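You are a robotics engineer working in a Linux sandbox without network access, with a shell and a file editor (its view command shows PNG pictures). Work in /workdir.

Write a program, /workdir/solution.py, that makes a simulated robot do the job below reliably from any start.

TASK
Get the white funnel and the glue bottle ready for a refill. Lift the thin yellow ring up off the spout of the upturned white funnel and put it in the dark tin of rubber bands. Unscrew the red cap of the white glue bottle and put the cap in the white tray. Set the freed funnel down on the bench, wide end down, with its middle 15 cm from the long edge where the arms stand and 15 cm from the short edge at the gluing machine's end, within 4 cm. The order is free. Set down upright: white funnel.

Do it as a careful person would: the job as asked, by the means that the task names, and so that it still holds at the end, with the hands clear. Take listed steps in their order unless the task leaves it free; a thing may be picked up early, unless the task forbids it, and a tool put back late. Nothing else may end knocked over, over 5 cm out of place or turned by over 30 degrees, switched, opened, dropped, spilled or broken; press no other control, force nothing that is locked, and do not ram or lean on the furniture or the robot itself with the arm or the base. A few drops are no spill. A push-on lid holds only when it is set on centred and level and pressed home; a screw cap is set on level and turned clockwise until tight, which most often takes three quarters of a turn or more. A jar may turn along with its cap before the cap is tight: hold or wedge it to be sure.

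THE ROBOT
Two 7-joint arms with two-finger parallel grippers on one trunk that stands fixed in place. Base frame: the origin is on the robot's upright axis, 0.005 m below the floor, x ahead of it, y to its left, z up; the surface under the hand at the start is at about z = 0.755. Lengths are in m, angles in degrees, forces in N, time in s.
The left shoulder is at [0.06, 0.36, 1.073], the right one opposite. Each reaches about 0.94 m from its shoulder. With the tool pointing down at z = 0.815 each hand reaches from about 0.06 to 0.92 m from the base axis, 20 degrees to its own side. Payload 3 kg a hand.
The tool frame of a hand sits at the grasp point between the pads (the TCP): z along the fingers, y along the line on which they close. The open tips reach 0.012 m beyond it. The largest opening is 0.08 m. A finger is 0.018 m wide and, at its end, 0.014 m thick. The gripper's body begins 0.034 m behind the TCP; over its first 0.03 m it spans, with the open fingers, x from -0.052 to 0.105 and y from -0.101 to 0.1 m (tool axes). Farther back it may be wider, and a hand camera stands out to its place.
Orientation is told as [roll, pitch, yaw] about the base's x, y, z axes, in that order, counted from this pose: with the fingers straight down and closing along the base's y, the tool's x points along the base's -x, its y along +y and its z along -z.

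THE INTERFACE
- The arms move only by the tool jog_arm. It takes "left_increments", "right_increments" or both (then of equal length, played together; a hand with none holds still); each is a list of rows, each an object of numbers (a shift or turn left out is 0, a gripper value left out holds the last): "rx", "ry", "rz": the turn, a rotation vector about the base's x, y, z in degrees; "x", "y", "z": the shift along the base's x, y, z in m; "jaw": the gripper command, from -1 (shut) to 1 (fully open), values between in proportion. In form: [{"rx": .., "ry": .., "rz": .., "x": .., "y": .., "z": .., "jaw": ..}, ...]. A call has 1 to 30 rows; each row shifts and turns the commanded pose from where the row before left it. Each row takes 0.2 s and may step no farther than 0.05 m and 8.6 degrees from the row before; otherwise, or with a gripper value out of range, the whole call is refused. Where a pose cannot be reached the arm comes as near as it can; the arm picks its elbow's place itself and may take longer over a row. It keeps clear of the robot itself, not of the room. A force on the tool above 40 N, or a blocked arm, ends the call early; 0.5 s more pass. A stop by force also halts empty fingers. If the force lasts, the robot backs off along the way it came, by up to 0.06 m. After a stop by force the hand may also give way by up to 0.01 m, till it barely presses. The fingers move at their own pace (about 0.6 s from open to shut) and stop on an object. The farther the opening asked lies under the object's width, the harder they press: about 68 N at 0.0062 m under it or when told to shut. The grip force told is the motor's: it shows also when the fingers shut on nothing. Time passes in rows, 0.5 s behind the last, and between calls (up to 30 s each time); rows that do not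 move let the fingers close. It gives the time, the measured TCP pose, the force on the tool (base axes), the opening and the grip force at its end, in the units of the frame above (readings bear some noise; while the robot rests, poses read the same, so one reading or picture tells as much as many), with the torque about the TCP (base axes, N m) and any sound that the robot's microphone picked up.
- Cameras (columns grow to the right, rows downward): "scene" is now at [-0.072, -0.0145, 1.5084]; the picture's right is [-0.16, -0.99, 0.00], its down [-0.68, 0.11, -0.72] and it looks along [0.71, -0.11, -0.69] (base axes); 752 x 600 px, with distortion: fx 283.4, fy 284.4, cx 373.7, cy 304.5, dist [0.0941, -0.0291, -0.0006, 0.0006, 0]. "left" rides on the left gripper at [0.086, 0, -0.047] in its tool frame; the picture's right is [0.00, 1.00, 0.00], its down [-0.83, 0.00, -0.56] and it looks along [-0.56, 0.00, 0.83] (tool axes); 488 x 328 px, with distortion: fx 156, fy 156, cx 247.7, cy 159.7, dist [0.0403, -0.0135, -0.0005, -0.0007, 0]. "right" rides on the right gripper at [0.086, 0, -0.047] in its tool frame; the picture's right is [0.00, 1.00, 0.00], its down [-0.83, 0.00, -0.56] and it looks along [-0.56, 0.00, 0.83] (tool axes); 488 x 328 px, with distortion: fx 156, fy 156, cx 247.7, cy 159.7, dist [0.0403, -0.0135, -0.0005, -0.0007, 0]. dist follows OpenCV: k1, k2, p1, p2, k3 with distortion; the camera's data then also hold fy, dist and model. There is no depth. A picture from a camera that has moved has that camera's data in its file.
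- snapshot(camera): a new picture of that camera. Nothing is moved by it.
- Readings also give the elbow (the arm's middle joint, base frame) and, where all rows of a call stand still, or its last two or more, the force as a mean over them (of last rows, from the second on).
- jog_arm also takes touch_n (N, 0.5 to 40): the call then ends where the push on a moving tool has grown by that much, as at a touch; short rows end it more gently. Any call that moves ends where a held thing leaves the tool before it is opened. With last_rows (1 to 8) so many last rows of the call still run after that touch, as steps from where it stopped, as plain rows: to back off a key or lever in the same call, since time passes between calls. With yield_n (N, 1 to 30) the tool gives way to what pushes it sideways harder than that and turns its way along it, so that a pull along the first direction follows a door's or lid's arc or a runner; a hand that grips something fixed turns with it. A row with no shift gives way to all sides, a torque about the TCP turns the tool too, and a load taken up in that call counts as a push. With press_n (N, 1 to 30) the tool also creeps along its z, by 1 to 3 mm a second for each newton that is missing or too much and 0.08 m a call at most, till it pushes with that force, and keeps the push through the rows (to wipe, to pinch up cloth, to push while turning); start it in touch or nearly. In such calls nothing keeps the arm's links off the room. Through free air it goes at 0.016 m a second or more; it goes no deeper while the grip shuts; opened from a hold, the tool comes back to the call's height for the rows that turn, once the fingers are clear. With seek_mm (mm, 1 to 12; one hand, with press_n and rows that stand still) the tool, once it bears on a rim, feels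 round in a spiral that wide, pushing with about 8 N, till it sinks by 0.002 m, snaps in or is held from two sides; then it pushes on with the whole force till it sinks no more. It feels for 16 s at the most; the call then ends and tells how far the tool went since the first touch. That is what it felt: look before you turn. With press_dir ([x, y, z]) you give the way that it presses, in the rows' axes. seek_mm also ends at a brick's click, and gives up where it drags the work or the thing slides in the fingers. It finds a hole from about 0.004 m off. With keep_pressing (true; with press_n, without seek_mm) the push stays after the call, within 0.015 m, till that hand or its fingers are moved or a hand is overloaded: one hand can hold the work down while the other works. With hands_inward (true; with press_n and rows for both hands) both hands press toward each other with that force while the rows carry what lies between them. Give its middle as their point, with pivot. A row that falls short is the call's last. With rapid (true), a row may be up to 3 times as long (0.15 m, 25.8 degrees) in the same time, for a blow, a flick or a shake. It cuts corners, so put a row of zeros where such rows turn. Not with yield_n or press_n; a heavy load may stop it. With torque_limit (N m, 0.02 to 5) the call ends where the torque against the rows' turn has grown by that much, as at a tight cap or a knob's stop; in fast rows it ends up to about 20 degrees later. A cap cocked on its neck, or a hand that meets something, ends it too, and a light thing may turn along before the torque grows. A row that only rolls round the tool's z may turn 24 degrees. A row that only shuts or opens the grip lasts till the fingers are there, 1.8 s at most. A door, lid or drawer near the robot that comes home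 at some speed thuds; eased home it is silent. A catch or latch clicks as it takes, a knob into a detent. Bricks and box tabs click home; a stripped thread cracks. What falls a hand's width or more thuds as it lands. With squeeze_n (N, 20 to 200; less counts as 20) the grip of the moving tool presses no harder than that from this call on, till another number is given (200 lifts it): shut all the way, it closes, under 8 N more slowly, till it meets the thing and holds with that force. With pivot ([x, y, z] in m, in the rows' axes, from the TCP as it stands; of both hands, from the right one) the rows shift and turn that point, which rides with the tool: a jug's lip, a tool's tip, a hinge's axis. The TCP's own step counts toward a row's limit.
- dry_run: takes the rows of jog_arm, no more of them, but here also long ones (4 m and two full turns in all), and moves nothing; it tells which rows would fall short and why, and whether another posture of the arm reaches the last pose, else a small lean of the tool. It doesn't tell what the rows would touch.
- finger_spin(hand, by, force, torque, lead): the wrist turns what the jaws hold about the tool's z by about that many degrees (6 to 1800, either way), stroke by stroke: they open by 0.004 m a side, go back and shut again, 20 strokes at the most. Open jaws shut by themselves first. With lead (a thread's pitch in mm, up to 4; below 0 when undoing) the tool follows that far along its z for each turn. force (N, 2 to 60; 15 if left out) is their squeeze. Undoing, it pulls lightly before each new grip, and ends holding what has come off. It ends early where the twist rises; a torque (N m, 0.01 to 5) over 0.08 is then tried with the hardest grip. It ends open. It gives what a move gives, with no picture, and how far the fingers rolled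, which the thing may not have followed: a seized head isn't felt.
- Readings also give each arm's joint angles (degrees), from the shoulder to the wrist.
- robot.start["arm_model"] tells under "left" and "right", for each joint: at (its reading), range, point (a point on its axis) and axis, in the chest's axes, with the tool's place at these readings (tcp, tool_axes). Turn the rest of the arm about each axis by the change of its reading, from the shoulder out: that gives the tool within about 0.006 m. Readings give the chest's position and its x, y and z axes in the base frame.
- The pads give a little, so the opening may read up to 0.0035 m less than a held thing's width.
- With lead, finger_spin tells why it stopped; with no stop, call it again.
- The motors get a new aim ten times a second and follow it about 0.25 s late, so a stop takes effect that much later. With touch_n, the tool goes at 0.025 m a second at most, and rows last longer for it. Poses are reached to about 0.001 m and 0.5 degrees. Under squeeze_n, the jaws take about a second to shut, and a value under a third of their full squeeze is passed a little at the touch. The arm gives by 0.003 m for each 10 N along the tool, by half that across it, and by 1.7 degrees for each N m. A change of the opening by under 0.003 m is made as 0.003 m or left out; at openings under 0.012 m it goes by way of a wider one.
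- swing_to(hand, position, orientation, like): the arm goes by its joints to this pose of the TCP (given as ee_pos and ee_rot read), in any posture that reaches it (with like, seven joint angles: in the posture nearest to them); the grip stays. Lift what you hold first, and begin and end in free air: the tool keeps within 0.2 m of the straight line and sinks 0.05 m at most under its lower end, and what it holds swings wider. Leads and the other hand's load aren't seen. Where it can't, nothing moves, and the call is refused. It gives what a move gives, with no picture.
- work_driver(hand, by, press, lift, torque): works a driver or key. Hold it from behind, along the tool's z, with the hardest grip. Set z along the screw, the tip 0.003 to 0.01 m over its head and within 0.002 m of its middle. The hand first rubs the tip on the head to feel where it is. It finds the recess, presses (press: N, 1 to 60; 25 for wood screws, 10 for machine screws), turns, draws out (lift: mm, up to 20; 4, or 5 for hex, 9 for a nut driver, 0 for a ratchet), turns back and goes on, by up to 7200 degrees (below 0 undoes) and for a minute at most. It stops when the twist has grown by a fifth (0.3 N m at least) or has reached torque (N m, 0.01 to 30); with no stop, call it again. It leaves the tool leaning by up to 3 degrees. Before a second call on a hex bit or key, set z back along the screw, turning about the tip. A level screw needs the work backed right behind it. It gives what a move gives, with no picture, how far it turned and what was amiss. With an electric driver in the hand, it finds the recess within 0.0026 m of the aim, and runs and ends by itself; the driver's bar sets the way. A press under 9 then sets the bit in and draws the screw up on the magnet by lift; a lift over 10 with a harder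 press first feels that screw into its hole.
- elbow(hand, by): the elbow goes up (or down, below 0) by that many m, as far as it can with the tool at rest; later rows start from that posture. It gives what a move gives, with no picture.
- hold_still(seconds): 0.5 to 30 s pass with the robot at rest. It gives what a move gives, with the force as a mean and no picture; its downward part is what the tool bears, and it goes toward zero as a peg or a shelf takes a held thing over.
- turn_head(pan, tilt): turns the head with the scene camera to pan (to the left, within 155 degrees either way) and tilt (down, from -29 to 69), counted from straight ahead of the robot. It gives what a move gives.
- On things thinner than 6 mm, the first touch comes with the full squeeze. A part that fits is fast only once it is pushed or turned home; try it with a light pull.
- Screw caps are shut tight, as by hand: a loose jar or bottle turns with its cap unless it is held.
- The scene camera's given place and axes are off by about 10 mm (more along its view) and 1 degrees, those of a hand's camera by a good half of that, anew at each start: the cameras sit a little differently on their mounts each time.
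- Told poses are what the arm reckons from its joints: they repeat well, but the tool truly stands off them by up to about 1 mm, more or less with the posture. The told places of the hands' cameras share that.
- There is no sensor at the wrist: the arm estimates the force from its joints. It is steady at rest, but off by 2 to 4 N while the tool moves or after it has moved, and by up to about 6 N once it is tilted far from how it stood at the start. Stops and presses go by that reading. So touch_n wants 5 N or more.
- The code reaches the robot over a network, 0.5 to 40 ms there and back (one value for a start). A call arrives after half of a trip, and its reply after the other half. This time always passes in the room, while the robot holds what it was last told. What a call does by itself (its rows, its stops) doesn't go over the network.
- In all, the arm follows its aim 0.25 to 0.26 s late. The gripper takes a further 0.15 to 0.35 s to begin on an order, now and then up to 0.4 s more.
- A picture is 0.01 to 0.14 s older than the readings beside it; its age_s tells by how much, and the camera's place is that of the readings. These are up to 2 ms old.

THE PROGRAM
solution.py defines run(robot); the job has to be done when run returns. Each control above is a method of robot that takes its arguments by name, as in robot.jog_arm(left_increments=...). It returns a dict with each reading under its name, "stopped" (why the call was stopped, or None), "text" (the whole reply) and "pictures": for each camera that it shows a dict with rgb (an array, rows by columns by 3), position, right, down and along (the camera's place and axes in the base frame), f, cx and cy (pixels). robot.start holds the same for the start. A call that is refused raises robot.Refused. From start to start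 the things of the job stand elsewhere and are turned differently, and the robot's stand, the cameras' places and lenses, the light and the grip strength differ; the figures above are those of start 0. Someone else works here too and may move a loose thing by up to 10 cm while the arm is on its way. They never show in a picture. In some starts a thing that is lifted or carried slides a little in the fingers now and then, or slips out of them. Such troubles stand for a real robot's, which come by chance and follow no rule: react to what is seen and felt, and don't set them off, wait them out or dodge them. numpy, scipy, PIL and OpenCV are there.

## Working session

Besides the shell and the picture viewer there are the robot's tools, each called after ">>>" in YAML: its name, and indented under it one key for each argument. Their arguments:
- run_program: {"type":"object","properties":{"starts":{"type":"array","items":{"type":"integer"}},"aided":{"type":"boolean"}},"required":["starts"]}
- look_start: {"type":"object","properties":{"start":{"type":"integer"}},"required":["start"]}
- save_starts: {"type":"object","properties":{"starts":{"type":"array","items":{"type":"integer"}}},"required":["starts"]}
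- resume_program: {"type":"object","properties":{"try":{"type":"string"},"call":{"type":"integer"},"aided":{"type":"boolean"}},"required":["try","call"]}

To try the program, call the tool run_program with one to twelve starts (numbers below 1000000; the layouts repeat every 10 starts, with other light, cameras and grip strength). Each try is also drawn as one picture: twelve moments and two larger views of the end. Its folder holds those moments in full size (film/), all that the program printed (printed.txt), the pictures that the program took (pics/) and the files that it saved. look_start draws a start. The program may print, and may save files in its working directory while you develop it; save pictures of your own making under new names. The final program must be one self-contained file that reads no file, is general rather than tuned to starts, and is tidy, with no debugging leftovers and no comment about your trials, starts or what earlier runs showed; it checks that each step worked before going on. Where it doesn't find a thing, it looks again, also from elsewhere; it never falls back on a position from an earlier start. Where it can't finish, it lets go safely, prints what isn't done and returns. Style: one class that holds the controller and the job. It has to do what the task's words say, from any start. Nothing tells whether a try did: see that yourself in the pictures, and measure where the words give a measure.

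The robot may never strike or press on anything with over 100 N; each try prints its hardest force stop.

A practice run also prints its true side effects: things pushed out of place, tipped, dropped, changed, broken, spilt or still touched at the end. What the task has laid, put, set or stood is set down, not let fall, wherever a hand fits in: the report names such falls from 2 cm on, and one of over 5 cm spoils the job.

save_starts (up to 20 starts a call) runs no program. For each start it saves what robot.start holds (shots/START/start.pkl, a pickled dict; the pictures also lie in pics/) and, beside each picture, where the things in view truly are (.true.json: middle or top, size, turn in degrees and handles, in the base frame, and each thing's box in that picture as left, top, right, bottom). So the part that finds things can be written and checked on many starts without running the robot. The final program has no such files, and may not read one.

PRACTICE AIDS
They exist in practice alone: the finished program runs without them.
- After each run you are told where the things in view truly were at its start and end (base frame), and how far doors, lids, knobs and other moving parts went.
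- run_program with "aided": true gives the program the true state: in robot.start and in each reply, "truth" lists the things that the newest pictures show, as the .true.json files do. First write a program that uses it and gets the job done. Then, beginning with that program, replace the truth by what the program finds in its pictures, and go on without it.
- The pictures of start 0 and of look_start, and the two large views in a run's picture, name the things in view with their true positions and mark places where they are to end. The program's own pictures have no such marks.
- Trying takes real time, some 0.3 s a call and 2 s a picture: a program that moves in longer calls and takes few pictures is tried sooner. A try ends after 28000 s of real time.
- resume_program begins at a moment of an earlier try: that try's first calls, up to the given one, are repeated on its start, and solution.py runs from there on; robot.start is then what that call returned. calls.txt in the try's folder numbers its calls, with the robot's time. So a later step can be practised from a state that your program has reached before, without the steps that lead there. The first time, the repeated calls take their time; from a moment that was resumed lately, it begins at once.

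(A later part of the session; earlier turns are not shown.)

View /workdir/dev/ends_042.png

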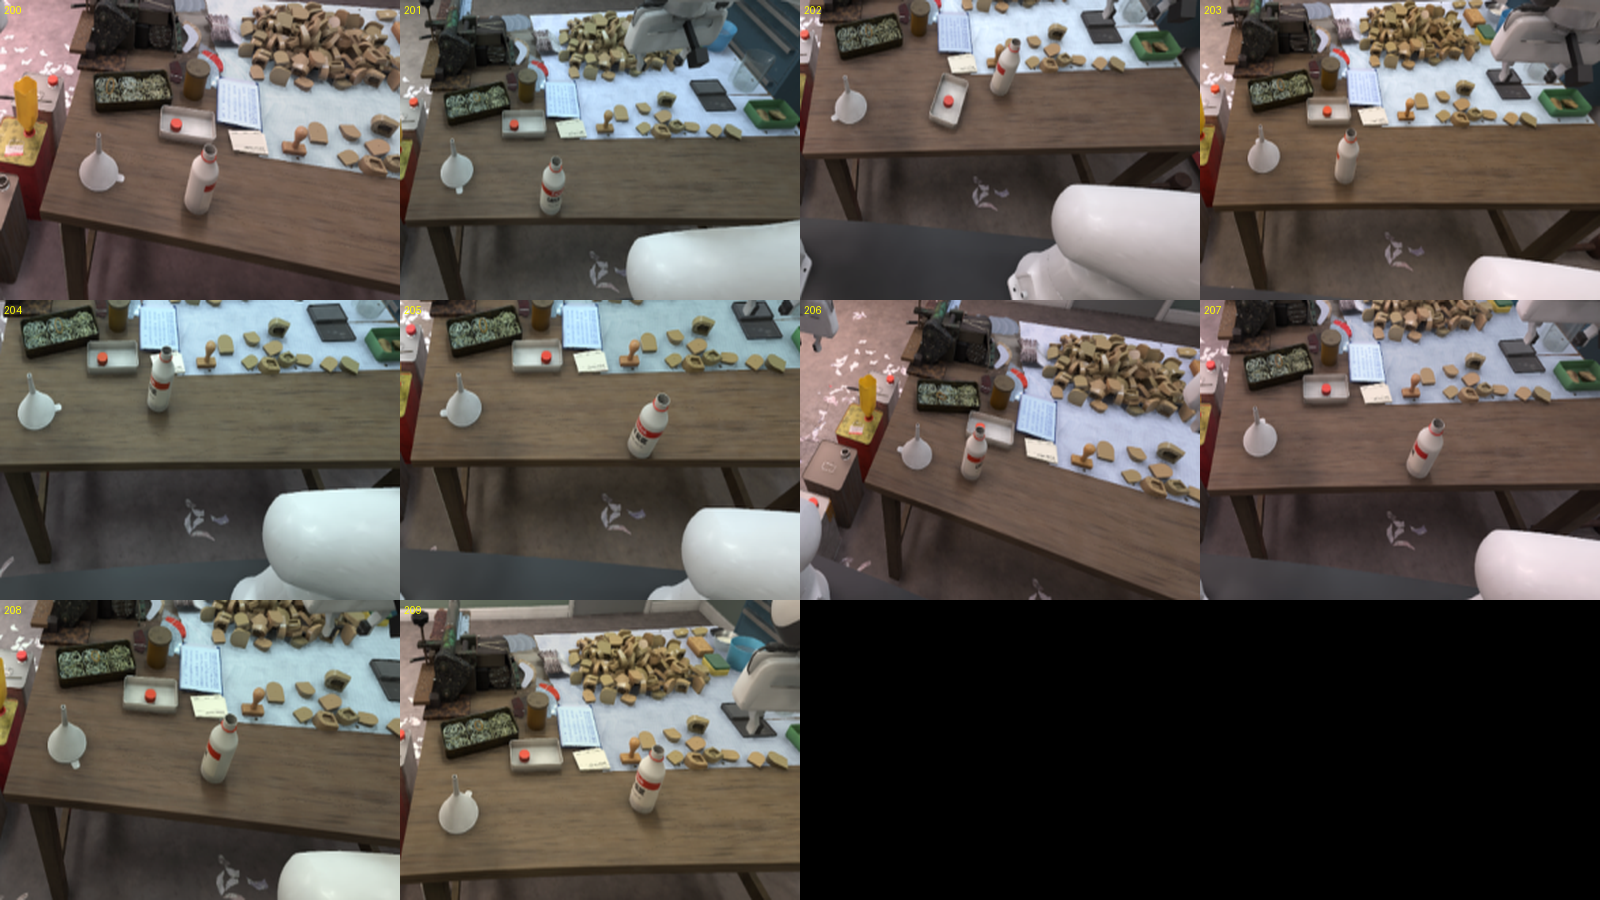

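```bash
cd /workdir && sed -n 1130,1400p solution.py
```

```text
    def draw_into_the_open(self, hand, name):
        """With the shut fingertips on top of a small thing, slide it away from what hems it in."""
        place = self.places[name]
        self.move(hand, self.pose(hand)[0] + 0.015 * UP, pace=0.015)
        self.set_jaws(hand, 0.001)
        if place.height > 0.02 or self.feel(hand, self.over(self.pose(hand)[0], place.height + 0.008)) > 0.016:
            return
        ways = np.array([self.way(angle) for angle in range(0, 360, 15)])
        trails = self.over(place.at, 0) + np.linspace(0.01, 0.05, 5)[:, None, None] * ways
        balls = trails @ np.eye(3, 4)
        room = np.minimum(self.room_by_things(balls, hollow=True), self.room_by_clutter(balls))
        self.move_hands({hand: (self.pose(hand)[0] + 0.05 * ways[room.sum(0).argmax()], None)}, 0.003, press_n=7)

    def deliver(self, grip, into):
        """Carry a held thing to its spot, and let go where it touches down at the right height."""
        hand = grip.hand
        for attempt in range(4):
            way = self.plan_delivery(grip, self.joints(hand), into)
            if not way:
                into = "bench"
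                way = self.need(self.plan_delivery(grip, self.joints(hand), into), f"no way on with the {grip.name}")
            for at, turn in way.poses:
                if np.linalg.norm(at - self.pose(hand)[0]) > 0.003 or np.abs(turn - self.pose(hand)[1]).max() > 0.03:
                    self.move(hand, at, turn, 0.02)
            gone = attempt == 0 and into in BOXES and self.is_gone(hand, into)
            if not gone and 0.003 < self.feel(hand, way.end - 0.016 * UP) < 0.034:
                self.release(hand, 0.035 if grip.name == "funnel" else 0.014)
                self.move(hand, self.pose(hand)[0] + 0.04 * UP, pace=0.012)
                self.rise(hand, 0.2)
                return
            self.need(into in BOXES, f"the {grip.name} did not come to rest on the bench")
            self.move(hand, self.over(self.pose(hand)[0], 0.24), pace=0.02)
            if into not in self.track([self.snapshot(hand)]):
                into = "bench"
        raise self.Setback(f"the {grip.name} does not come to rest in the {into}")

    # ------------------------------------------------------------------ the bottle

    def hold_bottle(self):
        """Take the bottle from the side, and stand it where the other hand reaches its cap."""
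        for _ in range(4):
            hold = self.plan_side_hold()
            hand, turn = hold.hand, hold.poses[0][1]
            self.rise(hand, 0.34)
            self.go_to(hold)
            self.set_jaws(hand, 0.08)
            self.need(self.spot([self.snapshot(hand)], "bottle"), "the bottle is not before the hand")
            if np.linalg.norm(self.places["bottle"].at - hold.home) < 0.012:
                break
        else:
            raise self.Setback("the bottle does not stay in one place")
        self.places["bottle"].at, self.side_hold = hold.home, hold
        before, tcp = hold.poses[1][0], hold.poses[2][0]
        for height in (0.235, 0.15, BOTTLE_GRIP_HEIGHT):
            self.move(hand, self.over(before, height), turn, 0.025)
            shift = self.confirm(hand, "bottle", 0.025)
        aside = turn[:, 1] * (turn[:, 1] @ shift)
        self.move(hand, (before + tcp) / 2 + aside, turn, 0.015)
        aside = turn[:, 1] * (turn[:, 1] @ self.confirm(hand, "bottle", 0.02))
        self.need(self.feel(hand, tcp + aside, turn) < 0.005, "the fingers met something by the bottle")
        self.take(hand, "bottle", 60)
        hold.taken_at = self.pose(hand)[0]
        self.shift_bottle(hold.shift)

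    def shift_bottle(self, shift):
        """Stand the held bottle at a shift from where it was taken, carrying it just off the bench."""
        hold = self.side_hold
        at, end = self.pose(hold.hand)[0], hold.taken_at + shift
        if np.linalg.norm((end - at)[:2]) > 0.01:
            self.move(hold.hand, at + 0.008 * UP, pace=0.004)
            self.move(hold.hand, np.r_[end[:2], at[2] + 0.008], pace=0.008)
            self.feel(hold.hand, np.r_[end[:2], at[2] - 0.001])
        self.places["bottle"].at = hold.home + shift[:2]

    def open_from_bottle(self, hand):
        """Open the hand round the bottle; gives the side of the finger that its collar goes along with, or 0."""
        before = self.snapshot(hand)
        self.release(hand, 0.08)
        collar = tuple(map(float, self.project(before, self.over(self.places["bottle"].at, COLLAR_HEIGHT))))
        patch = cv2.getRectSubPix(before.rgb, (130, 70), collar)
        area = cv2.getRectSubPix(self.snapshot(hand).rgb, (130 + 80, 70 + 20), collar)
        shift = cv2.minMaxLoc(cv2.matchTemplate(area, patch, cv2.TM_CCOEFF_NORMED))[3][0] - 40
        return np.sign(shift) if abs(shift) > 10 else 0

    def rock_loose(self, hand):
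        """Rock the open hand against the bottle that clings to it."""
        at, turn = self.pose(hand)
        for angle in (-7, 3, 0):
            self.move_hands({hand: (at, turn @ Rotation.from_euler("y", angle, degrees=True).as_matrix())})
        self.take(hand, "bottle", 20)

    def pull_loose(self, hand, by):
        """Draw the open hand sideways off the bottle that clings to it, while the other holds the neck."""
        self.take(hand, "bottle", 20)
        self.shift_bottle(self.side_hold.shift)
        grip = self.hover_over_bottle()
        self.need(self.feel(grip.hand, *grip.poses[-1]) < 0.005, "the fingers met something by the neck")
        self.set_jaws(grip.hand, 0, 70)
        self.settle_jaws(grip.hand)
        at, turn = self.pose(hand)
        self.set_jaws(hand, 0.08)
        for aside in (by, 0, 0):
            self.move_hands({hand: (at + aside * turn[:, 1], turn)}, 0.002)
        self.release(grip.hand, 0.022)
        self.take(hand, "bottle", 20)
        self.park(grip.hand)

    def free_bottle(self, hand):
        """Let go of the bottle in its own place, and work it loose if it clings to a finger."""
        for pull in (0, 0, 0.02, 0.026, 0.032, 0):
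            with contextlib.suppress(self.Setback):
                self.shift_bottle(np.zeros(3))
            side = self.held[hand] and self.open_from_bottle(hand)
            if not side:
                return
            if pull:
                self.pull_loose(hand, side * pull)
            else:
                self.rock_loose(hand)
        raise self.Setback("the bottle clings to a finger")

    def leave_bottle(self):
        """Open the hand that is by the bottle, and draw it back and up."""
        hand = self.side_hold.hand
        if self.held[hand]:
            self.free_bottle(hand)
        else:
            self.set_jaws(hand, 0.08)
        at, turn = self.pose(hand)
        back = np.clip(0.089 - (self.places["bottle"].at - at[:2]) @ turn[:2, 2], 0, 0.089)
        self.move_hands({hand: (at - back * turn[:, 2], None)}, 0.015)
        self.rise(hand, 0.34)
        self.side_hold = None

    def hover_over_bottle(self):
        """Bring the free hand, open, over the held bottle; gives its grip on the cap."""
        hand = OTHER[self.side_hold.hand]
        grip = self.plan_cap_grip(hand, self.places["bottle"].at, self.partner(hand))
        self.need(np.isfinite(grip.total), "no way to the cap")
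        self.go_to(grip)
        self.set_jaws(hand, grip.opening)
        return grip

    def spin_off(self, hand):
        """Turn the cap until it leaves its thread."""
        for force in (45, 60, 60, 60):
            self.call("finger_spin", hand=hand, by=-720, force=force, torque=2.5, lead=-4)
            if "come off" in self.state["text"]:
                self.take(hand, "cap", 30)
                return
        self.release(hand, 0.016)
        raise self.Setback("the cap does not come off")

    def cap_lifts_off(self, hand):
        return self.feel(hand, self.pose(hand)[0] + 0.018 * UP) < 0.003

    def unscrew(self):
        """Unscrew the cap of the held bottle and lift it off; gives the grip on it."""
        grip, bottle = self.hover_over_bottle(), self.places["bottle"]
        hand, turn = grip.hand, grip.poses[0][1]
        for clear in (0.03, 0.0):
            bottle.at = bottle.at + self.confirm(hand, "bottle")[:2]
            tcp = self.over(bottle.at, CAP_HEIGHT + clear) - turn @ grip.offset
            self.need(self.feel(hand, tcp, turn) < 0.003, "the fingers met something by the cap")
        self.places["cap"] = SimpleNamespace(at=bottle.at)
        self.take(hand, "cap", 20)
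        if not (self.cap_is_loose and self.cap_lifts_off(hand)):
            self.spin_off(hand)
            self.cap_is_loose = True
            self.need(self.cap_lifts_off(hand), "the cap still hangs on the bottle")
        self.move(hand, self.over(self.pose(hand)[0], CAP_HEIGHT + 0.055), pace=0.02)
        self.ease_wrist(hand)
        return grip

    # ------------------------------------------------------------------ the job

    def goal(self):
        return self.corner + GOAL_FROM_EDGES * self.bench_axes.sum(0)

    def is_in(self, name, container):
        """Whether a thing that was just seen lies in a container, after a look at that too."""
        self.find(container)
        return self.lies_in(self.places[name].at, container)

    def ring_is_in_tin(self):
        self.find("ring")
        return self.places["ring"].height < 0.06 and self.is_in("ring", "tin")

    def put_ring_in_tin(self):
        self.deliver(self.pick("ring", self.places["ring"].height, "tin"), "tin")

    def funnel_is_in_place(self):
        self.find("funnel")
        return np.linalg.norm(self.places["funnel"].at - self.goal()) < 0.03

    def put_funnel_in_place(self):
        self.deliver(self.pick("funnel", SPOUT_GRIP_HEIGHT, "goal"), "goal")

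    def cap_is_in_tray(self):
        if "cap" not in self.places:
            self.find("bottle")
            return False
        if self.find("cap", "bottle") == "bottle":
            del self.places["cap"]
            return False
        return self.is_in("cap", "tray")

    def put_cap_in_tray(self):
        if "cap" in self.places:
            self.deliver(self.pick("cap", self.places["cap"].height - 0.003, "tray"), "tray")
        else:
            self.hold_bottle()
            self.deliver(self.unscrew(), "tray")
            self.let_go()

    def let_go(self):
        """Set down whatever is held, and get the hands clear of the things."""
        for hand in [OTHER[self.side_hold.hand]] if self.side_hold else HANDS:
            if self.held[hand]:
                with contextlib.suppress(self.Setback):
                    self.feel(hand, self.over(self.pose(hand)[0], 0.01))
                    self.release(hand, 0.02)
            self.rise(hand)
        if self.side_hold:
            self.park(OTHER[self.side_hold.hand])
            self.leave_bottle()

    def work(self):
        """Do each part until a look shows it done, then look at the others again."""
        parts = {"the ring is not in the tin": (self.ring_is_in_tin, self.put_ring_in_tin),
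                 "the funnel is not in its place": (self.funnel_is_in_place, self.put_funnel_in_place),
                 "the cap is not in the tray": (self.cap_is_in_tray, self.put_cap_in_tray)}
        self.undone, tries, unchecked = set(parts), dict.fromkeys(parts, 0), list(parts)
        self.survey()
        while unchecked:
            part = unchecked[0]
            is_done, do = parts[part]
            try:
                if is_done():
                    self.undone.discard(part)
                    unchecked.remove(part)
                    continue
                self.undone.add(part)
                if tries[part] < MOST_TRIES:
                    unchecked += [other for other in parts if other not in unchecked and tries[other] <= MOST_TRIES]
                    do()
            except (self.Setback, self.robot.Refused) as setback:
                print(f"Setback: {setback}")
                self.undone.add(part)
                self.let_go()
            tries[part] += 1
            if tries[part] > MOST_TRIES:
                unchecked.remove(part)

    def withdraw(self):
        self.let_go()
        for hand in HANDS:
            self.park(hand)

    def run(self):
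        for stage in (self.work, self.withdraw):
            try:
                stage()
            except (self.Setback, self.robot.Refused) as setback:
                self.undone.add(str(setback))
        print("Not done: " + "; ".join(sorted(self.undone)) if self.undone else "Done.")


def run(robot):
    RefillJob(robot).run()
```

View /workdir/runs/042_start206/film.png

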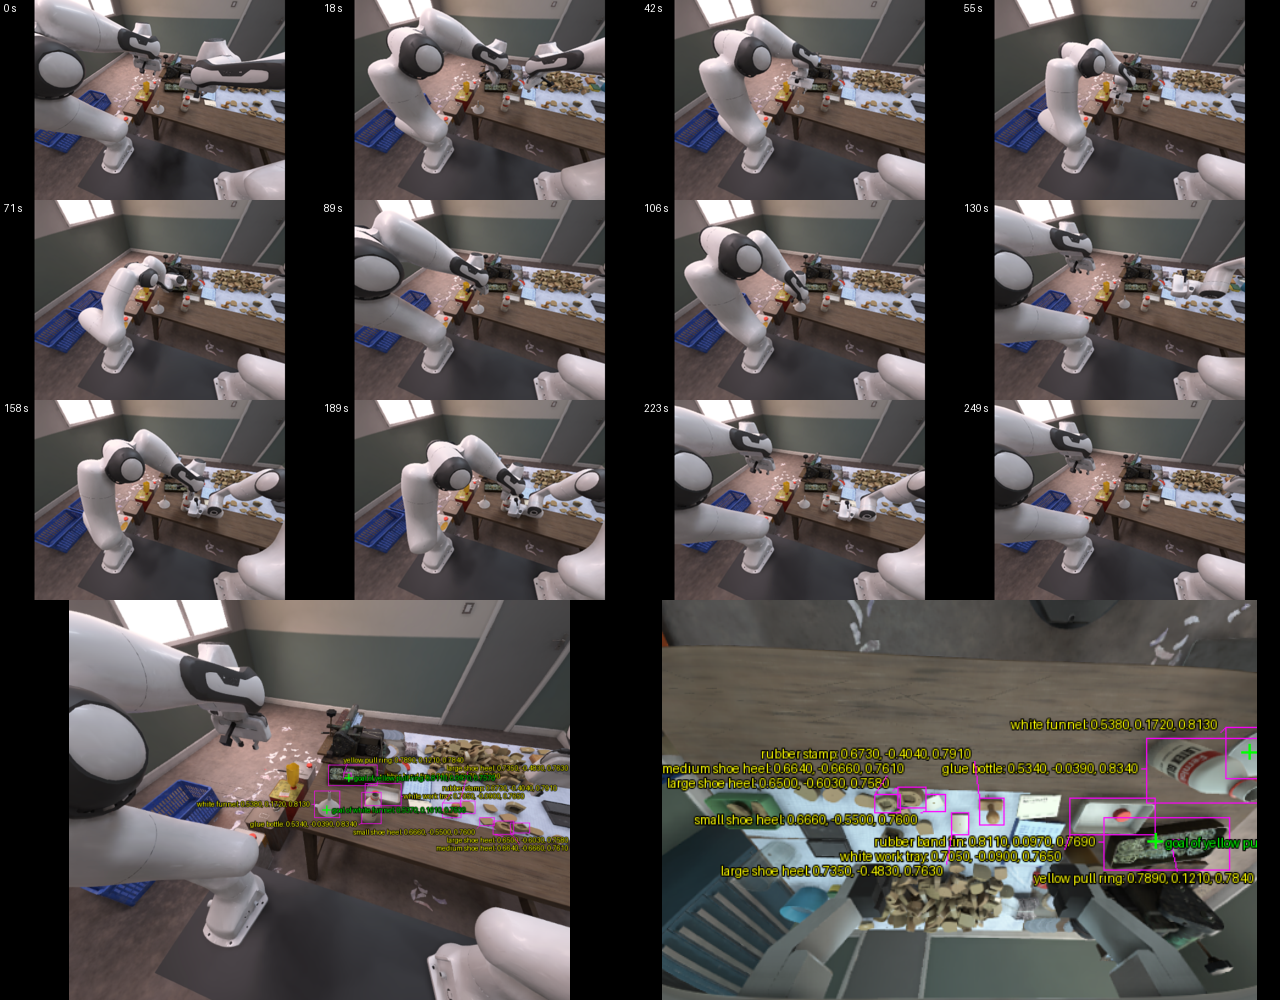

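```bash
cd /workdir && sed -n 25,75p runs/042_start206/calls.txt | cut -c1-220; ls runs/042_start206/pics | grep png | tail -8
```

```text
25 24.2 s snapshot
26 36.0 s swing_to
27 37.5 s swing_to
28 38.5 s hold_still
29 38.5 s snapshot
30 42.0 s jog_arm
31 44.3 s jog_arm
32 45.3 s hold_still
33 45.3 s snapshot
34 47.8 s jog_arm
35 48.8 s hold_still
36 48.9 s snapshot
37 50.1 s jog_arm
38 54.8 s jog_arm
39 55.8 s hold_still
40 55.9 s snapshot
41 58.9 s jog_arm
42 59.9 s hold_still
43 61.2 s jog_arm
44 62.3 s hold_still
45 62.3 s snapshot
46 63.9 s jog_arm
47 65.7 s jog_arm
48 67.8 s jog_arm
49 70.2 s jog_arm
50 71.2 s hold_still
51 72.2 s hold_still
52 73.3 s hold_still
53 74.6 s jog_arm
54 76.1 s jog_arm
55 77.2 s hold_still
56 77.2 s snapshot
57 79.5 s hold_still
58 79.5 s snapshot
59 83.7 s swing_to
60 84.7 s hold_still
61 84.8 s snapshot
62 87.7 s swing_to
63 88.8 s jog_arm
64 89.8 s hold_still
65 89.9 s snapshot
66 92.2 s jog_arm
67 93.2 s hold_still
68 93.3 s snapshot
69 94.1 s jog_arm
70 98.8 s jog_arm
71 99.9 s hold_still
72 99.9 s snapshot
73 103.1 s jog_arm
74 104.1 s hold_still
75 105.0 s jog_arm
155_left.png
165_right.png
168_right.png
175_left.png
179_left.png
182_left.png
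185_left.png
188_left.png
```

>>> run_program:
  starts: [731450,88211,402672,915833,27394,560115,643726,199047,874568,351989,468205,77123]

```text
start 731450: the program ran to its end; ended at 248 s after 165 calls; force stops 0; side effects: none; picture: runs/043_start731450/film.png
truly, at the start (base frame, m): yellow pull ring middle [0.468, 0.224, 0.815], turned -90.0 degrees; rubber band tin middle [0.85, 0.166, 0.761], turned 110.0 degrees; glue bottle middle [0.543, -0.083, 0.826], turned 44.0 degrees; white work tray middle [0.767, -0.033, 0.757], turned 95.0 degrees; white funnel middle [0.468, 0.214, 0.805], turned -90.0 degrees; bench back strip top [0.602, -0.355, 0.742], turned 95.0 degrees; red bottle cap middle [0.543, -0.083, 0.906], turned 44.0 degrees; batch card middle [0.772, -0.219, 0.751], turned 104.0 degrees; glued block of batch cards middle [0.768, -0.224, 0.747], turned 97.0 degrees
truly, at the end (base frame, m): yellow pull ring middle [0.856, 0.166, 0.78], turned 108.0 degrees; rubber band tin middle [0.852, 0.164, 0.761], turned 110.0 degrees; glue bottle middle [0.543, -0.084, 0.826], turned 45.0 degrees; white work tray middle [0.768, -0.034, 0.757], turned 95.0 degrees; white funnel middle [0.57, 0.186, 0.805], turned -90.0 degrees; bench back strip top [0.602, -0.355, 0.742], turned 95.0 degrees
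truly, parts that move: power knob turns from 0 (shut) to 90 (open) degrees: 0 at the start, 0 to 0 on the way, 0 at the end
Done.

start 88211: the program ran to its end; ended at 250 s after 162 calls; force stops 0; side effects: none; picture: runs/043_start88211/film.png
truly, at the start (base frame, m): yellow pull ring middle [0.561, -0.052, 0.831], turned -173.0 degrees; rubber band tin middle [0.822, -0.006, 0.777], turned 98.0 degrees; glue bottle middle [0.406, -0.22, 0.842], turned -68.0 degrees; white work tray middle [0.699, -0.184, 0.773], turned 83.0 degrees; white funnel middle [0.551, -0.054, 0.82], turned -173.0 degrees; bench back strip top [0.47, -0.464, 0.758], turned 83.0 degrees; red bottle cap middle [0.406, -0.22, 0.921], turned -68.0 degrees; batch card middle [0.665, -0.366, 0.767], turned 92.0 degrees; glued block of batch cards middle [0.66, -0.37, 0.763], turned 85.0 degrees; rubber stamp middle [0.642, -0.494, 0.798], turned 83.0 degrees; glue pot lid middle [0.85, -0.225, 0.841], turned 83.0 degrees; tally sheet middle [0.8, -0.369, 0.772], its own corners [[0.877, -0.448, 0.771], [0.901, -0.323, 0.772], [0.724, -0.289, 0.772], [0.7, -0.415, 0.771]], 100% lying open; tangle of rubber bands middle [0.78, 0.074, 0.777], turned 98.0 degrees; tally book middle [0.816, -0.372, 0.766], turned 79.0 degrees; yellow glue pot middle [0.85, -0.225, 0.8], turned 83.0 degrees; tangle of rubber bands middle [0.84, 0.082, 0.777], turned 98.0 degrees
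truly, at the end (base frame, m): yellow pull ring middle [0.832, -0.006, 0.795], turned -80.0 degrees; rubber band tin middle [0.822, -0.006, 0.777], turned 98.0 degrees; glue bottle middle [0.405, -0.221, 0.842], turned -63.0 degrees; white work tray middle [0.7, -0.184, 0.773], turned 83.0 degrees; white funnel middle [0.544, 0.081, 0.82], turned -173.0 degrees; bench back strip top [0.47, -0.464, 0.758], turned 83.0 degrees; rubber stamp middle [0.642, -0.494, 0.798], turned 83.0 degrees; glued block of batch cards middle [0.66, -0.37, 0.763], turned 85.0 degrees; batch card middle [0.665, -0.366, 0.767], turned 92.0 degrees; small shoe heel middle [0.624, -0.639, 0.767], turned -71.0 degrees; large shoe heel middle [0.698, -0.579, 0.77], turned -6.0 degrees; large shoe heel middle [0.603, -0.691, 0.765], turned 86.0 degrees
truly, parts that move: power knob turns from 0 (shut) to 90 (open) degrees: 0 at the start, 0 to 0 on the way, 0 at the end
Done.

start 402672: the program ran to its end; ended at 263 s after 170 calls; force stops 0; side effects: none; picture: runs/043_start402672/film.png
truly, at the start (base frame, m): yellow pull ring middle [0.418, 0.15, 0.825], turned 126.0 degrees; rubber band tin middle [0.773, 0.201, 0.771], turned 110.0 degrees; glue bottle middle [0.605, -0.317, 0.836], turned 118.0 degrees; white work tray middle [0.532, -0.125, 0.767], turned 162.0 degrees; white funnel middle [0.412, 0.158, 0.814], turned 126.0 degrees; bench back strip top [0.522, -0.318, 0.752], turned 95.0 degrees; red bottle cap middle [0.605, -0.317, 0.915], turned 118.0 degrees; tangle of rubber bands middle [0.716, 0.271, 0.771], turned 110.0 degrees; rubber stamp middle [0.697, -0.313, 0.792], turned 95.0 degrees; batch card middle [0.693, -0.182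, 0.761], turned 104.0 degrees; glued block of batch cards middle [0.689, -0.188, 0.757], turned 97.0 degrees; tangle of rubber bands middle [0.773, 0.292, 0.771], turned 110.0 degrees; tangle of rubber bands middle [0.745, 0.19, 0.771], turned 110.0 degrees; tangle of rubber bands middle [0.801, 0.212, 0.771], turned 110.0 degrees; tangle of rubber bands middle [0.774, 0.111, 0.771], turned 110.0 degrees; tangle of rubber bands middle [0.83, 0.132, 0.771], turned 110.0 degrees
truly, at the end (base frame, m): yellow pull ring middle [0.78, 0.205, 0.79], turned 107.0 degrees; rubber band tin middle [0.773, 0.202, 0.771], turned 110.0 degrees; glue bottle middle [0.606, -0.317, 0.836], turned 118.0 degrees; white work tray middle [0.532, -0.126, 0.767], turned 162.0 degrees; white funnel middle [0.485, 0.24, 0.814], turned 126.0 degrees; bench back strip top [0.522, -0.318, 0.752], turned 95.0 degrees; large shoe heel middle [0.699, -0.514, 0.76], turned 98.0 degrees; small shoe heel middle [0.708, -0.458, 0.761], turned -60.0 degrees; rubber stamp middle [0.697, -0.313, 0.792], turned 95.0 degrees; medium shoe heel middle [0.721, -0.574, 0.763], turned 116.0 degrees
Done.

start 915833: the program ran to its end; ended at 288 s after 188 calls; force stops 0; side effects: none; picture: runs/043_start915833/film.png
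truly, at the start (base frame, m): yellow pull ring middle [0.523, 0.05, 0.821], turned 28.0 degrees; rubber band tin middle [0.792, 0.158, 0.767], turned 110.0 degrees; glue bottle middle [0.476, -0.104, 0.832], turned 87.0 degrees; white work tray middle [0.708, -0.04, 0.763], turned 95.0 degrees; white funnel middle [0.531, 0.055, 0.81], turned 28.0 degrees; bench back strip top [0.541, -0.361, 0.748], turned 95.0 degrees; red bottle cap middle [0.476, -0.104, 0.911], turned 87.0 degrees; batch card middle [0.711, -0.225, 0.757], turned 104.0 degrees; glued block of batch cards middle [0.708, -0.231, 0.753], turned 97.0 degrees; glue pot lid middle [0.864, -0.05, 0.831], turned 95.0 degrees; rubber stamp middle [0.716, -0.355, 0.788], turned 95.0 degrees; tally sheet middle [0.845, -0.201, 0.762], its own corners [[0.936, -0.263, 0.761], [0.934, -0.135, 0.762], [0.754, -0.138, 0.762], [0.756, -0.266, 0.761]], 100% lying open; tally book middle [0.861, -0.201, 0.756], turned 91.0 degrees; yellow glue pot middle [0.864, -0.05, 0.79], turned 95.0 degrees; tangle of rubber bands middle [0.735, 0.228, 0.767], turned 110.0 degrees; large shoe heel middle [0.787, -0.427, 0.76], turned 5.0 degrees
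truly, at the end (base frame, m): yellow pull ring middle [0.794, 0.159, 0.785], turned 101.0 degrees; rubber band tin middle [0.792, 0.158, 0.767], turned 110.0 degrees; glue bottle middle [0.476, -0.105, 0.832], turned 87.0 degrees; white work tray middle [0.709, -0.04, 0.763], turned 95.0 degrees; white funnel middle [0.521, 0.194, 0.81], turned 25.0 degrees; bench back strip top [0.541, -0.361, 0.748], turned 95.0 degrees; rubber stamp middle [0.716, -0.355, 0.788], turned 95.0 degrees; small shoe heel middle [0.727, -0.501, 0.757], turned -60.0 degrees; large shoe heel middle [0.717, -0.557, 0.755], turned 98.0 degrees
truly, parts that move: power knob turns from 0 (shut) to 90 (open) degrees: 0 at the start, 0 to 0 on the way, 0 at the end
Setback: the ring is not in the left hand
Done.

start 27394: the program ran to its end; ended at 254 s after 165 calls; force stops 0; side effects: none; picture: runs/043_start27394/film.png
truly, at the start (base frame, m): yellow pull ring middle [0.47, 0.109, 0.832], turned -84.0 degrees; rubber band tin middle [0.83, 0.109, 0.778], turned 102.0 degrees; glue bottle middle [0.564, -0.208, 0.843], turned 173.0 degrees; white work tray middle [0.72, -0.076, 0.774], turned 87.0 degrees; white funnel middle [0.471, 0.099, 0.822], turned -84.0 degrees; bench back strip top [0.51, -0.372, 0.759], turned 87.0 degrees; red bottle cap middle [0.564, -0.208, 0.923], turned 173.0 degrees; tangle of rubber bands middle [0.783, 0.186, 0.779], turned 102.0 degrees; tangle of rubber bands middle [0.841, 0.198, 0.779], turned 102.0 degrees; tangle of rubber bands middle [0.801, 0.101, 0.779], turned 102.0 degrees; tangle of rubber bands middle [0.859, 0.115, 0.779], turned 102.0 degrees; tangle of rubber bands middle [0.818, 0.019, 0.779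], turned 102.0 degrees; tangle of rubber bands middle [0.877, 0.032, 0.779], turned 102.0 degrees
truly, at the end (base frame, m): yellow pull ring middle [0.832, 0.107, 0.797], turned -78.0 degrees; rubber band tin middle [0.83, 0.109, 0.778], turned 102.0 degrees; glue bottle middle [0.564, -0.208, 0.843], turned 174.0 degrees; white work tray middle [0.72, -0.077, 0.774], turned 87.0 degrees; white funnel middle [0.558, 0.167, 0.822], turned -84.0 degrees; bench back strip top [0.51, -0.372, 0.759], turned 87.0 degrees; rubber stamp middle [0.685, -0.39, 0.8], turned 87.0 degrees; small shoe heel middle [0.676, -0.536, 0.769], turned -67.0 degrees; large shoe heel middle [0.659, -0.59, 0.767], turned 90.0 degrees; medium shoe heel middle [0.673, -0.652, 0.77], turned 108.0 degrees
truly, parts that move: power knob turns from 0 (shut) to 90 (open) degrees: 0 at the start, 0 to 0 on the way, 0 at the end
Done.

start 560115: the program ran to its end; ended at 271 s after 170 calls; force stops 0; side effects: none; picture: runs/043_start560115/film.png
truly, at the start (base frame, m): yellow pull ring middle [0.607, 0.034, 0.822], turned 148.0 degrees; rubber band tin middle [0.626, 0.33, 0.767], turned 153.0 degrees; glue bottle middle [0.72, -0.284, 0.832], turned -123.0 degrees; white work tray middle [0.7, 0.127, 0.763], turned 138.0 degrees; white funnel middle [0.598, 0.04, 0.811], turned 148.0 degrees; bench back strip top [0.795, -0.222, 0.748], turned 138.0 degrees; red bottle cap middle [0.72, -0.284, 0.912], turned -123.0 degrees; tangle of rubber bands middle [0.537, 0.342, 0.768], turned 153.0 degrees; tangle of rubber bands middle [0.614, 0.302, 0.768], turned 153.0 degrees; tangle of rubber bands middle [0.688, 0.264, 0.768], turned 153.0 degrees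; tangle of rubber bands middle [0.564, 0.395, 0.768], turned 153.0 degrees; tangle of rubber bands middle [0.64, 0.356, 0.768], turned 153.0 degrees; glue pot lid middle [0.821, 0.226, 0.832], turned 138.0 degrees; tangle of rubber bands middle [0.715, 0.317, 0.768], turned 153.0 degrees
truly, at the end (base frame, m): yellow pull ring middle [0.63, 0.332, 0.786], turned 150.0 degrees; rubber band tin middle [0.629, 0.329, 0.767], turned 153.0 degrees; glue bottle middle [0.72, -0.283, 0.832], turned -123.0 degrees; white work tray middle [0.7, 0.127, 0.763], turned 138.0 degrees; white funnel middle [0.391, 0.165, 0.811], turned 147.0 degrees; bench back strip top [0.795, -0.222, 0.748], turned 138.0 degrees; tangle of rubber bands middle [0.567, 0.394, 0.768], turned 153.0 degrees; black gap knob middle [0.676, 0.727, 0.949], turned to -0.0 degrees (shut 0.0, open 360.0); tangle of rubber bands middle [0.539, 0.341, 0.768], turned 153.0 degrees; roller head middle [0.729, 0.627, 0.886], turned to -0.0 degrees (shut 0.0, open 9.0); tangle of rubber bands middle [0.643, 0.355, 0.768], turned 153.0 degrees; tangle of rubber bands middle [0.616, 0.302, 0.768], turned 153.0 degrees; leather strip middle [0.694, 0.418, 0.75], turned 164.0 degrees
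truly, parts that move: black gap knob turns from 0 (shut) to 360 (open) degrees: -0 at the start, -0 to -0 on the way, -0 at the end; roller head turns from 0 (shut) to 9 (open) degrees: -0 at the start, -0 to -0 on the way, -0 at the end
Done.

start 643726: the program ran to its end; ended at 243 s after 163 calls; force stops 0; side effects: none; picture: runs/043_start643726/film.png
truly, at the start (base frame, m): yellow pull ring middle [0.458, 0.202, 0.826], turned 89.0 degrees; rubber band tin middle [0.811, 0.097, 0.772], turned 103.0 degrees; glue bottle middle [0.533, -0.039, 0.837], turned -7.0 degrees; white work tray middle [0.703, -0.089, 0.768], turned 88.0 degrees; white funnel middle [0.458, 0.212, 0.815], turned 89.0 degrees; bench back strip top [0.498, -0.388, 0.753], turned 88.0 degrees; red bottle cap middle [0.533, -0.039, 0.916], turned -7.0 degrees; batch card middle [0.684, -0.274, 0.762], turned 97.0 degrees; glued block of batch cards middle [0.68, -0.279, 0.758], turned 90.0 degrees; glue pot lid middle [0.857, -0.118, 0.836], turned 88.0 degrees; yellow glue pot middle [0.857, -0.118, 0.795], turned 88.0 degrees; tangle of rubber bands middle [0.8, 0.008, 0.772], turned 103.0 degrees; rubber stamp middle [0.673, -0.404, 0.793], turned 88.0 degrees; tally sheet middle [0.82, -0.266, 0.767], its own corners [[0.902, -0.339, 0.766], [0.916, -0.211, 0.767], [0.737, -0.193, 0.767], [0.723, -0.32, 0.766]], 100% lying open; tally book middle [0.835, -0.268, 0.761], turned 84.0 degrees; tangle of rubber bands middle [0.782, 0.089, 0.772], turned 103.0 degrees
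truly, at the end (base frame, m): yellow pull ring middle [0.817, 0.097, 0.79], turned -74.0 degrees; rubber band tin middle [0.811, 0.097, 0.772], turned 103.0 degrees; glue bottle middle [0.533, -0.039, 0.837], turned -7.0 degrees; white work tray middle [0.704, -0.088, 0.768], turned 88.0 degrees; white funnel middle [0.539, 0.174, 0.815], turned 89.0 degrees; bench back strip top [0.498, -0.388, 0.753], turned 88.0 degrees; rubber stamp middle [0.673, -0.404, 0.793], turned 88.0 degrees; small shoe heel middle [0.666, -0.55, 0.762], turned -67.0 degrees; large shoe heel middle [0.65, -0.604, 0.76], turned 91.0 degrees; large shoe heel middle [0.735, -0.483, 0.765], turned -1.0 degrees; medium shoe heel middle [0.664, -0.666, 0.764], turned 109.0 degrees
truly, parts that move: power knob turns from 0 (shut) to 90 (open) degrees: 0 at the start, 0 to 0 on the way, 0 at the end
Done.

start 199047: the program ran to its end; ended at 254 s after 164 calls; force stops 0; side effects: none; picture: runs/043_start199047/film.png
truly, at the start (base frame, m): yellow pull ring middle [0.397, -0.031, 0.819], turned 4.0 degrees; rubber band tin middle [0.753, 0.192, 0.765], turned 111.0 degrees; glue bottle middle [0.427, -0.307, 0.83], turned 127.0 degrees; white work tray middle [0.673, -0.008, 0.761], turned 96.0 degrees; white funnel middle [0.407, -0.03, 0.808], turned 4.0 degrees; bench back strip top [0.512, -0.332, 0.746], turned 96.0 degrees; red bottle cap middle [0.427, -0.307, 0.909], turned 127.0 degrees; tangle of rubber bands middle [0.695, 0.261, 0.765], turned 111.0 degrees; tangle of rubber bands middle [0.726, 0.18, 0.765], turned 111.0 degrees; tangle of rubber bands middle [0.751, 0.282, 0.765], turned 111.0 degrees; tangle of rubber bands middle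 [0.781, 0.203, 0.765], turned 111.0 degrees; tangle of rubber bands middle [0.756, 0.102, 0.765], turned 111.0 degrees; rubber stamp middle [0.687, -0.323, 0.786], turned 96.0 degrees; tangle of rubber bands middle [0.812, 0.123, 0.765], turned 111.0 degrees; batch card middle [0.68, -0.193, 0.755], turned 105.0 degrees; glued block of batch cards middle [0.677, -0.199, 0.751], turned 98.0 degrees
truly, at the end (base frame, m): yellow pull ring middle [0.756, 0.194, 0.783], turned -67.0 degrees; rubber band tin middle [0.754, 0.191, 0.765], turned 111.0 degrees; glue bottle middle [0.429, -0.307, 0.83], turned 128.0 degrees; white work tray middle [0.673, -0.008, 0.761], turned 96.0 degrees; white funnel middle [0.483, 0.219, 0.808], turned 5.0 degrees; bench back strip top [0.512, -0.332, 0.746], turned 96.0 degrees; large shoe heel middle [0.693, -0.525, 0.754], turned 99.0 degrees; small shoe heel middle [0.701, -0.469, 0.755], turned -58.0 degrees; rubber stamp middle [0.687, -0.323, 0.786], turned 96.0 degrees; medium shoe heel middle [0.716, -0.584, 0.757], turned 117.0 degrees
Done.

start 874568: the program ran to its end; ended at 257 s after 164 calls; force stops 0; side effects: none; picture: runs/043_start874568/film.png
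truly, at the start (base frame, m): yellow pull ring middle [0.498, -0.126, 0.816], turned -155.0 degrees; rubber band tin middle [0.812, 0.016, 0.762], turned 99.0 degrees; glue bottle middle [0.457, -0.315, 0.827], turned 125.0 degrees; white work tray middle [0.691, -0.163, 0.758], turned 84.0 degrees; white funnel middle [0.489, -0.13, 0.805], turned -155.0 degrees; bench back strip top [0.464, -0.445, 0.743], turned 84.0 degrees; red bottle cap middle [0.457, -0.315, 0.906], turned 125.0 degrees; rubber stamp middle [0.637, -0.474, 0.783], turned 84.0 degrees; tangle of rubber bands middle [0.77, 0.095, 0.762], turned 99.0 degrees; batch card middle [0.658, -0.345, 0.752], turned 93.0 degrees; glued block of batch cards middle [0.653, -0.35, 0.748], turned 86.0 degrees; tangle of rubber bands middle [0.782, 0.01, 0.762], turned 99.0 degrees; tangle of rubber bands middle [0.829, 0.104, 0.762], turned 99.0 degrees
truly, at the end (base frame, m): yellow pull ring middle [0.817, 0.018, 0.78], turned -80.0 degrees; rubber band tin middle [0.812, 0.015, 0.762], turned 99.0 degrees; glue bottle middle [0.456, -0.315, 0.827], turned 124.0 degrees; white work tray middle [0.691, -0.162, 0.758], turned 84.0 degrees; white funnel middle [0.534, 0.1, 0.805], turned -155.0 degrees; bench back strip top [0.464, -0.445, 0.743], turned 84.0 degrees; rubber stamp middle [0.637, -0.474, 0.783], turned 84.0 degrees; small shoe heel middle [0.619, -0.619, 0.752], turned -71.0 degrees; glued block of batch cards middle [0.653, -0.35, 0.748], turned 86.0 degrees; batch card middle [0.658, -0.345, 0.752], turned 93.0 degrees; large shoe heel middle [0.599, -0.671, 0.75], turned 87.0 degrees; large shoe heel middle [0.693, -0.558, 0.755], turned -6.0 degrees
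truly, parts that move: power knob turns from 0 (shut) to 90 (open) degrees: 0 at the start, 0 to 0 on the way, 0 at the end
Done.

start 351989: the program ran to its end; ended at 264 s after 171 calls; force stops 0; side effects: none; picture: runs/043_start351989/film.png
truly, at the start (base frame, m): yellow pull ring middle [0.471, 0.021, 0.816], turned -17.0 degrees; rubber band tin middle [0.835, 0.152, 0.761], turned 111.0 degrees; glue bottle middle [0.622, -0.362, 0.826], turned 177.0 degrees; white work tray middle [0.754, -0.048, 0.757], turned 96.0 degrees; white funnel middle [0.481, 0.018, 0.805], turned -17.0 degrees; bench back strip top [0.592, -0.372, 0.742], turned 96.0 degrees; red bottle cap middle [0.622, -0.362, 0.906], turned 177.0 degrees; rubber stamp middle [0.768, -0.363, 0.783], turned 96.0 degrees; glued block of batch cards middle [0.757, -0.239, 0.747], turned 98.0 degrees; batch card middle [0.761, -0.233, 0.751], turned 105.0 degrees; tangle of rubber bands middle [0.776, 0.221, 0.762], turned 111.0 degrees; small shoe heel middle [0.781, -0.509, 0.752], turned -59.0 degrees; large shoe heel middle [0.773, -0.565, 0.75], turned 99.0 degrees; tangle of rubber bands middle [0.807, 0.14, 0.762], turned 111.0 degrees; large shoe heel middle [0.84, -0.434, 0.755], turned 7.0 degrees
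truly, at the end (base frame, m): yellow pull ring middle [0.842, 0.153, 0.78], turned -77.0 degrees; rubber band tin middle [0.835, 0.151, 0.761], turned 111.0 degrees; glue bottle middle [0.62, -0.363, 0.826], turned -176.0 degrees; white work tray middle [0.755, -0.049, 0.757], turned 96.0 degrees; white funnel middle [0.563, 0.176, 0.805], turned -17.0 degrees; bench back strip top [0.592, -0.372, 0.742], turned 96.0 degrees
Done.

start 468205: the program ran to its end; ended at 411 s after 273 calls; force stops 0; side effects: none; picture: runs/043_start468205/film.png
truly, at the start (base frame, m): yellow pull ring middle [0.585, -0.048, 0.83], turned 103.0 degrees; rubber band tin middle [0.808, 0.147, 0.776], turned 108.0 degrees; glue bottle middle [0.441, -0.353, 0.841], turned -168.0 degrees; white work tray middle [0.717, -0.048, 0.772], turned 93.0 degrees; white funnel middle [0.583, -0.038, 0.819], turned 103.0 degrees; bench back strip top [0.537, -0.362, 0.757], turned 93.0 degrees; red bottle cap middle [0.441, -0.353, 0.92], turned -168.0 degrees; rubber stamp middle [0.712, -0.364, 0.797], turned 93.0 degrees; glued block of batch cards middle [0.709, -0.239, 0.762], turned 95.0 degrees; batch card middle [0.713, -0.233, 0.766], turned 102.0 degrees; tangle of rubber bands middle [0.753, 0.219, 0.776], turned 108.0 degrees; tangle of rubber bands middle [0.78, 0.137, 0.776], turned 108.0 degrees; small shoe heel middle [0.718, -0.51, 0.766], turned -62.0 degrees; large shoe heel middle [0.781, -0.438, 0.769], turned 3.0 degrees; tangle of rubber bands middle [0.811, 0.237, 0.776], turned 108.0 degrees; large shoe heel middle [0.707, -0.565, 0.764], turned 96.0 degrees
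truly, at the end (base frame, m): yellow pull ring middle [0.814, 0.15, 0.794], turned -74.0 degrees; rubber band tin middle [0.809, 0.147, 0.776], turned 108.0 degrees; glue bottle middle [0.44, -0.352, 0.841], turned -164.0 degrees; white work tray middle [0.717, -0.048, 0.772], turned 93.0 degrees; white funnel middle [0.526, 0.199, 0.819], turned 104.0 degrees; bench back strip top [0.537, -0.362, 0.757], turned 93.0 degrees; rubber stamp middle [0.712, -0.364, 0.797], turned 93.0 degrees; small shoe heel middle [0.718, -0.51, 0.766], turned -62.0 degrees; large shoe heel middle [0.707, -0.565, 0.764], turned 96.0 degrees
Setback: the ring is not in the left hand
Setback: no way on with the cap
Setback: the bottle is no longer where it was seen
Done.

start 77123: the program ran to its end; ended at 248 s after 164 calls; force stops 0; side effects: none; picture: runs/043_start77123/film.png
truly, at the start (base frame, m): yellow pull ring middle [0.523, 0.05, 0.833], turned 28.0 degrees; rubber band tin middle [0.792, 0.158, 0.778], turned 110.0 degrees; glue bottle middle [0.476, -0.104, 0.843], turned 87.0 degrees; white work tray middle [0.708, -0.04, 0.774], turned 95.0 degrees; white funnel middle [0.531, 0.055, 0.822], turned 28.0 degrees; bench back strip top [0.541, -0.361, 0.76], turned 95.0 degrees; red bottle cap middle [0.476, -0.104, 0.923], turned 87.0 degrees; batch card middle [0.711, -0.225, 0.768], turned 104.0 degrees; glued block of batch cards middle [0.708, -0.231, 0.764], turned 97.0 degrees; tangle of rubber bands middle [0.735, 0.228, 0.779], turned 110.0 degrees; rubber stamp middle [0.716, -0.355, 0.8], turned 95.0 degrees; tangle of rubber bands middle [0.792, 0.249, 0.779], turned 110.0 degrees; glue pot lid middle [0.864, -0.05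, 0.843], turned 95.0 degrees; tangle of rubber bands middle [0.764, 0.147, 0.779], turned 110.0 degrees
truly, at the end (base frame, m): yellow pull ring middle [0.795, 0.159, 0.797], turned -71.0 degrees; rubber band tin middle [0.793, 0.158, 0.778], turned 110.0 degrees; glue bottle middle [0.477, -0.104, 0.843], turned 87.0 degrees; white work tray middle [0.709, -0.039, 0.774], turned 95.0 degrees; white funnel middle [0.521, 0.194, 0.822], turned 28.0 degrees; bench back strip top [0.541, -0.361, 0.76], turned 95.0 degrees; rubber stamp middle [0.716, -0.355, 0.8], turned 95.0 degrees; small shoe heel middle [0.727, -0.501, 0.769], turned -60.0 degrees; large shoe heel middle [0.717, -0.557, 0.767], turned 98.0 degrees
truly, parts that move: power knob turns from 0 (shut) to 90 (open) degrees: 0 at the start, 0 to 0 on the way, 0 at the end
Done.
```

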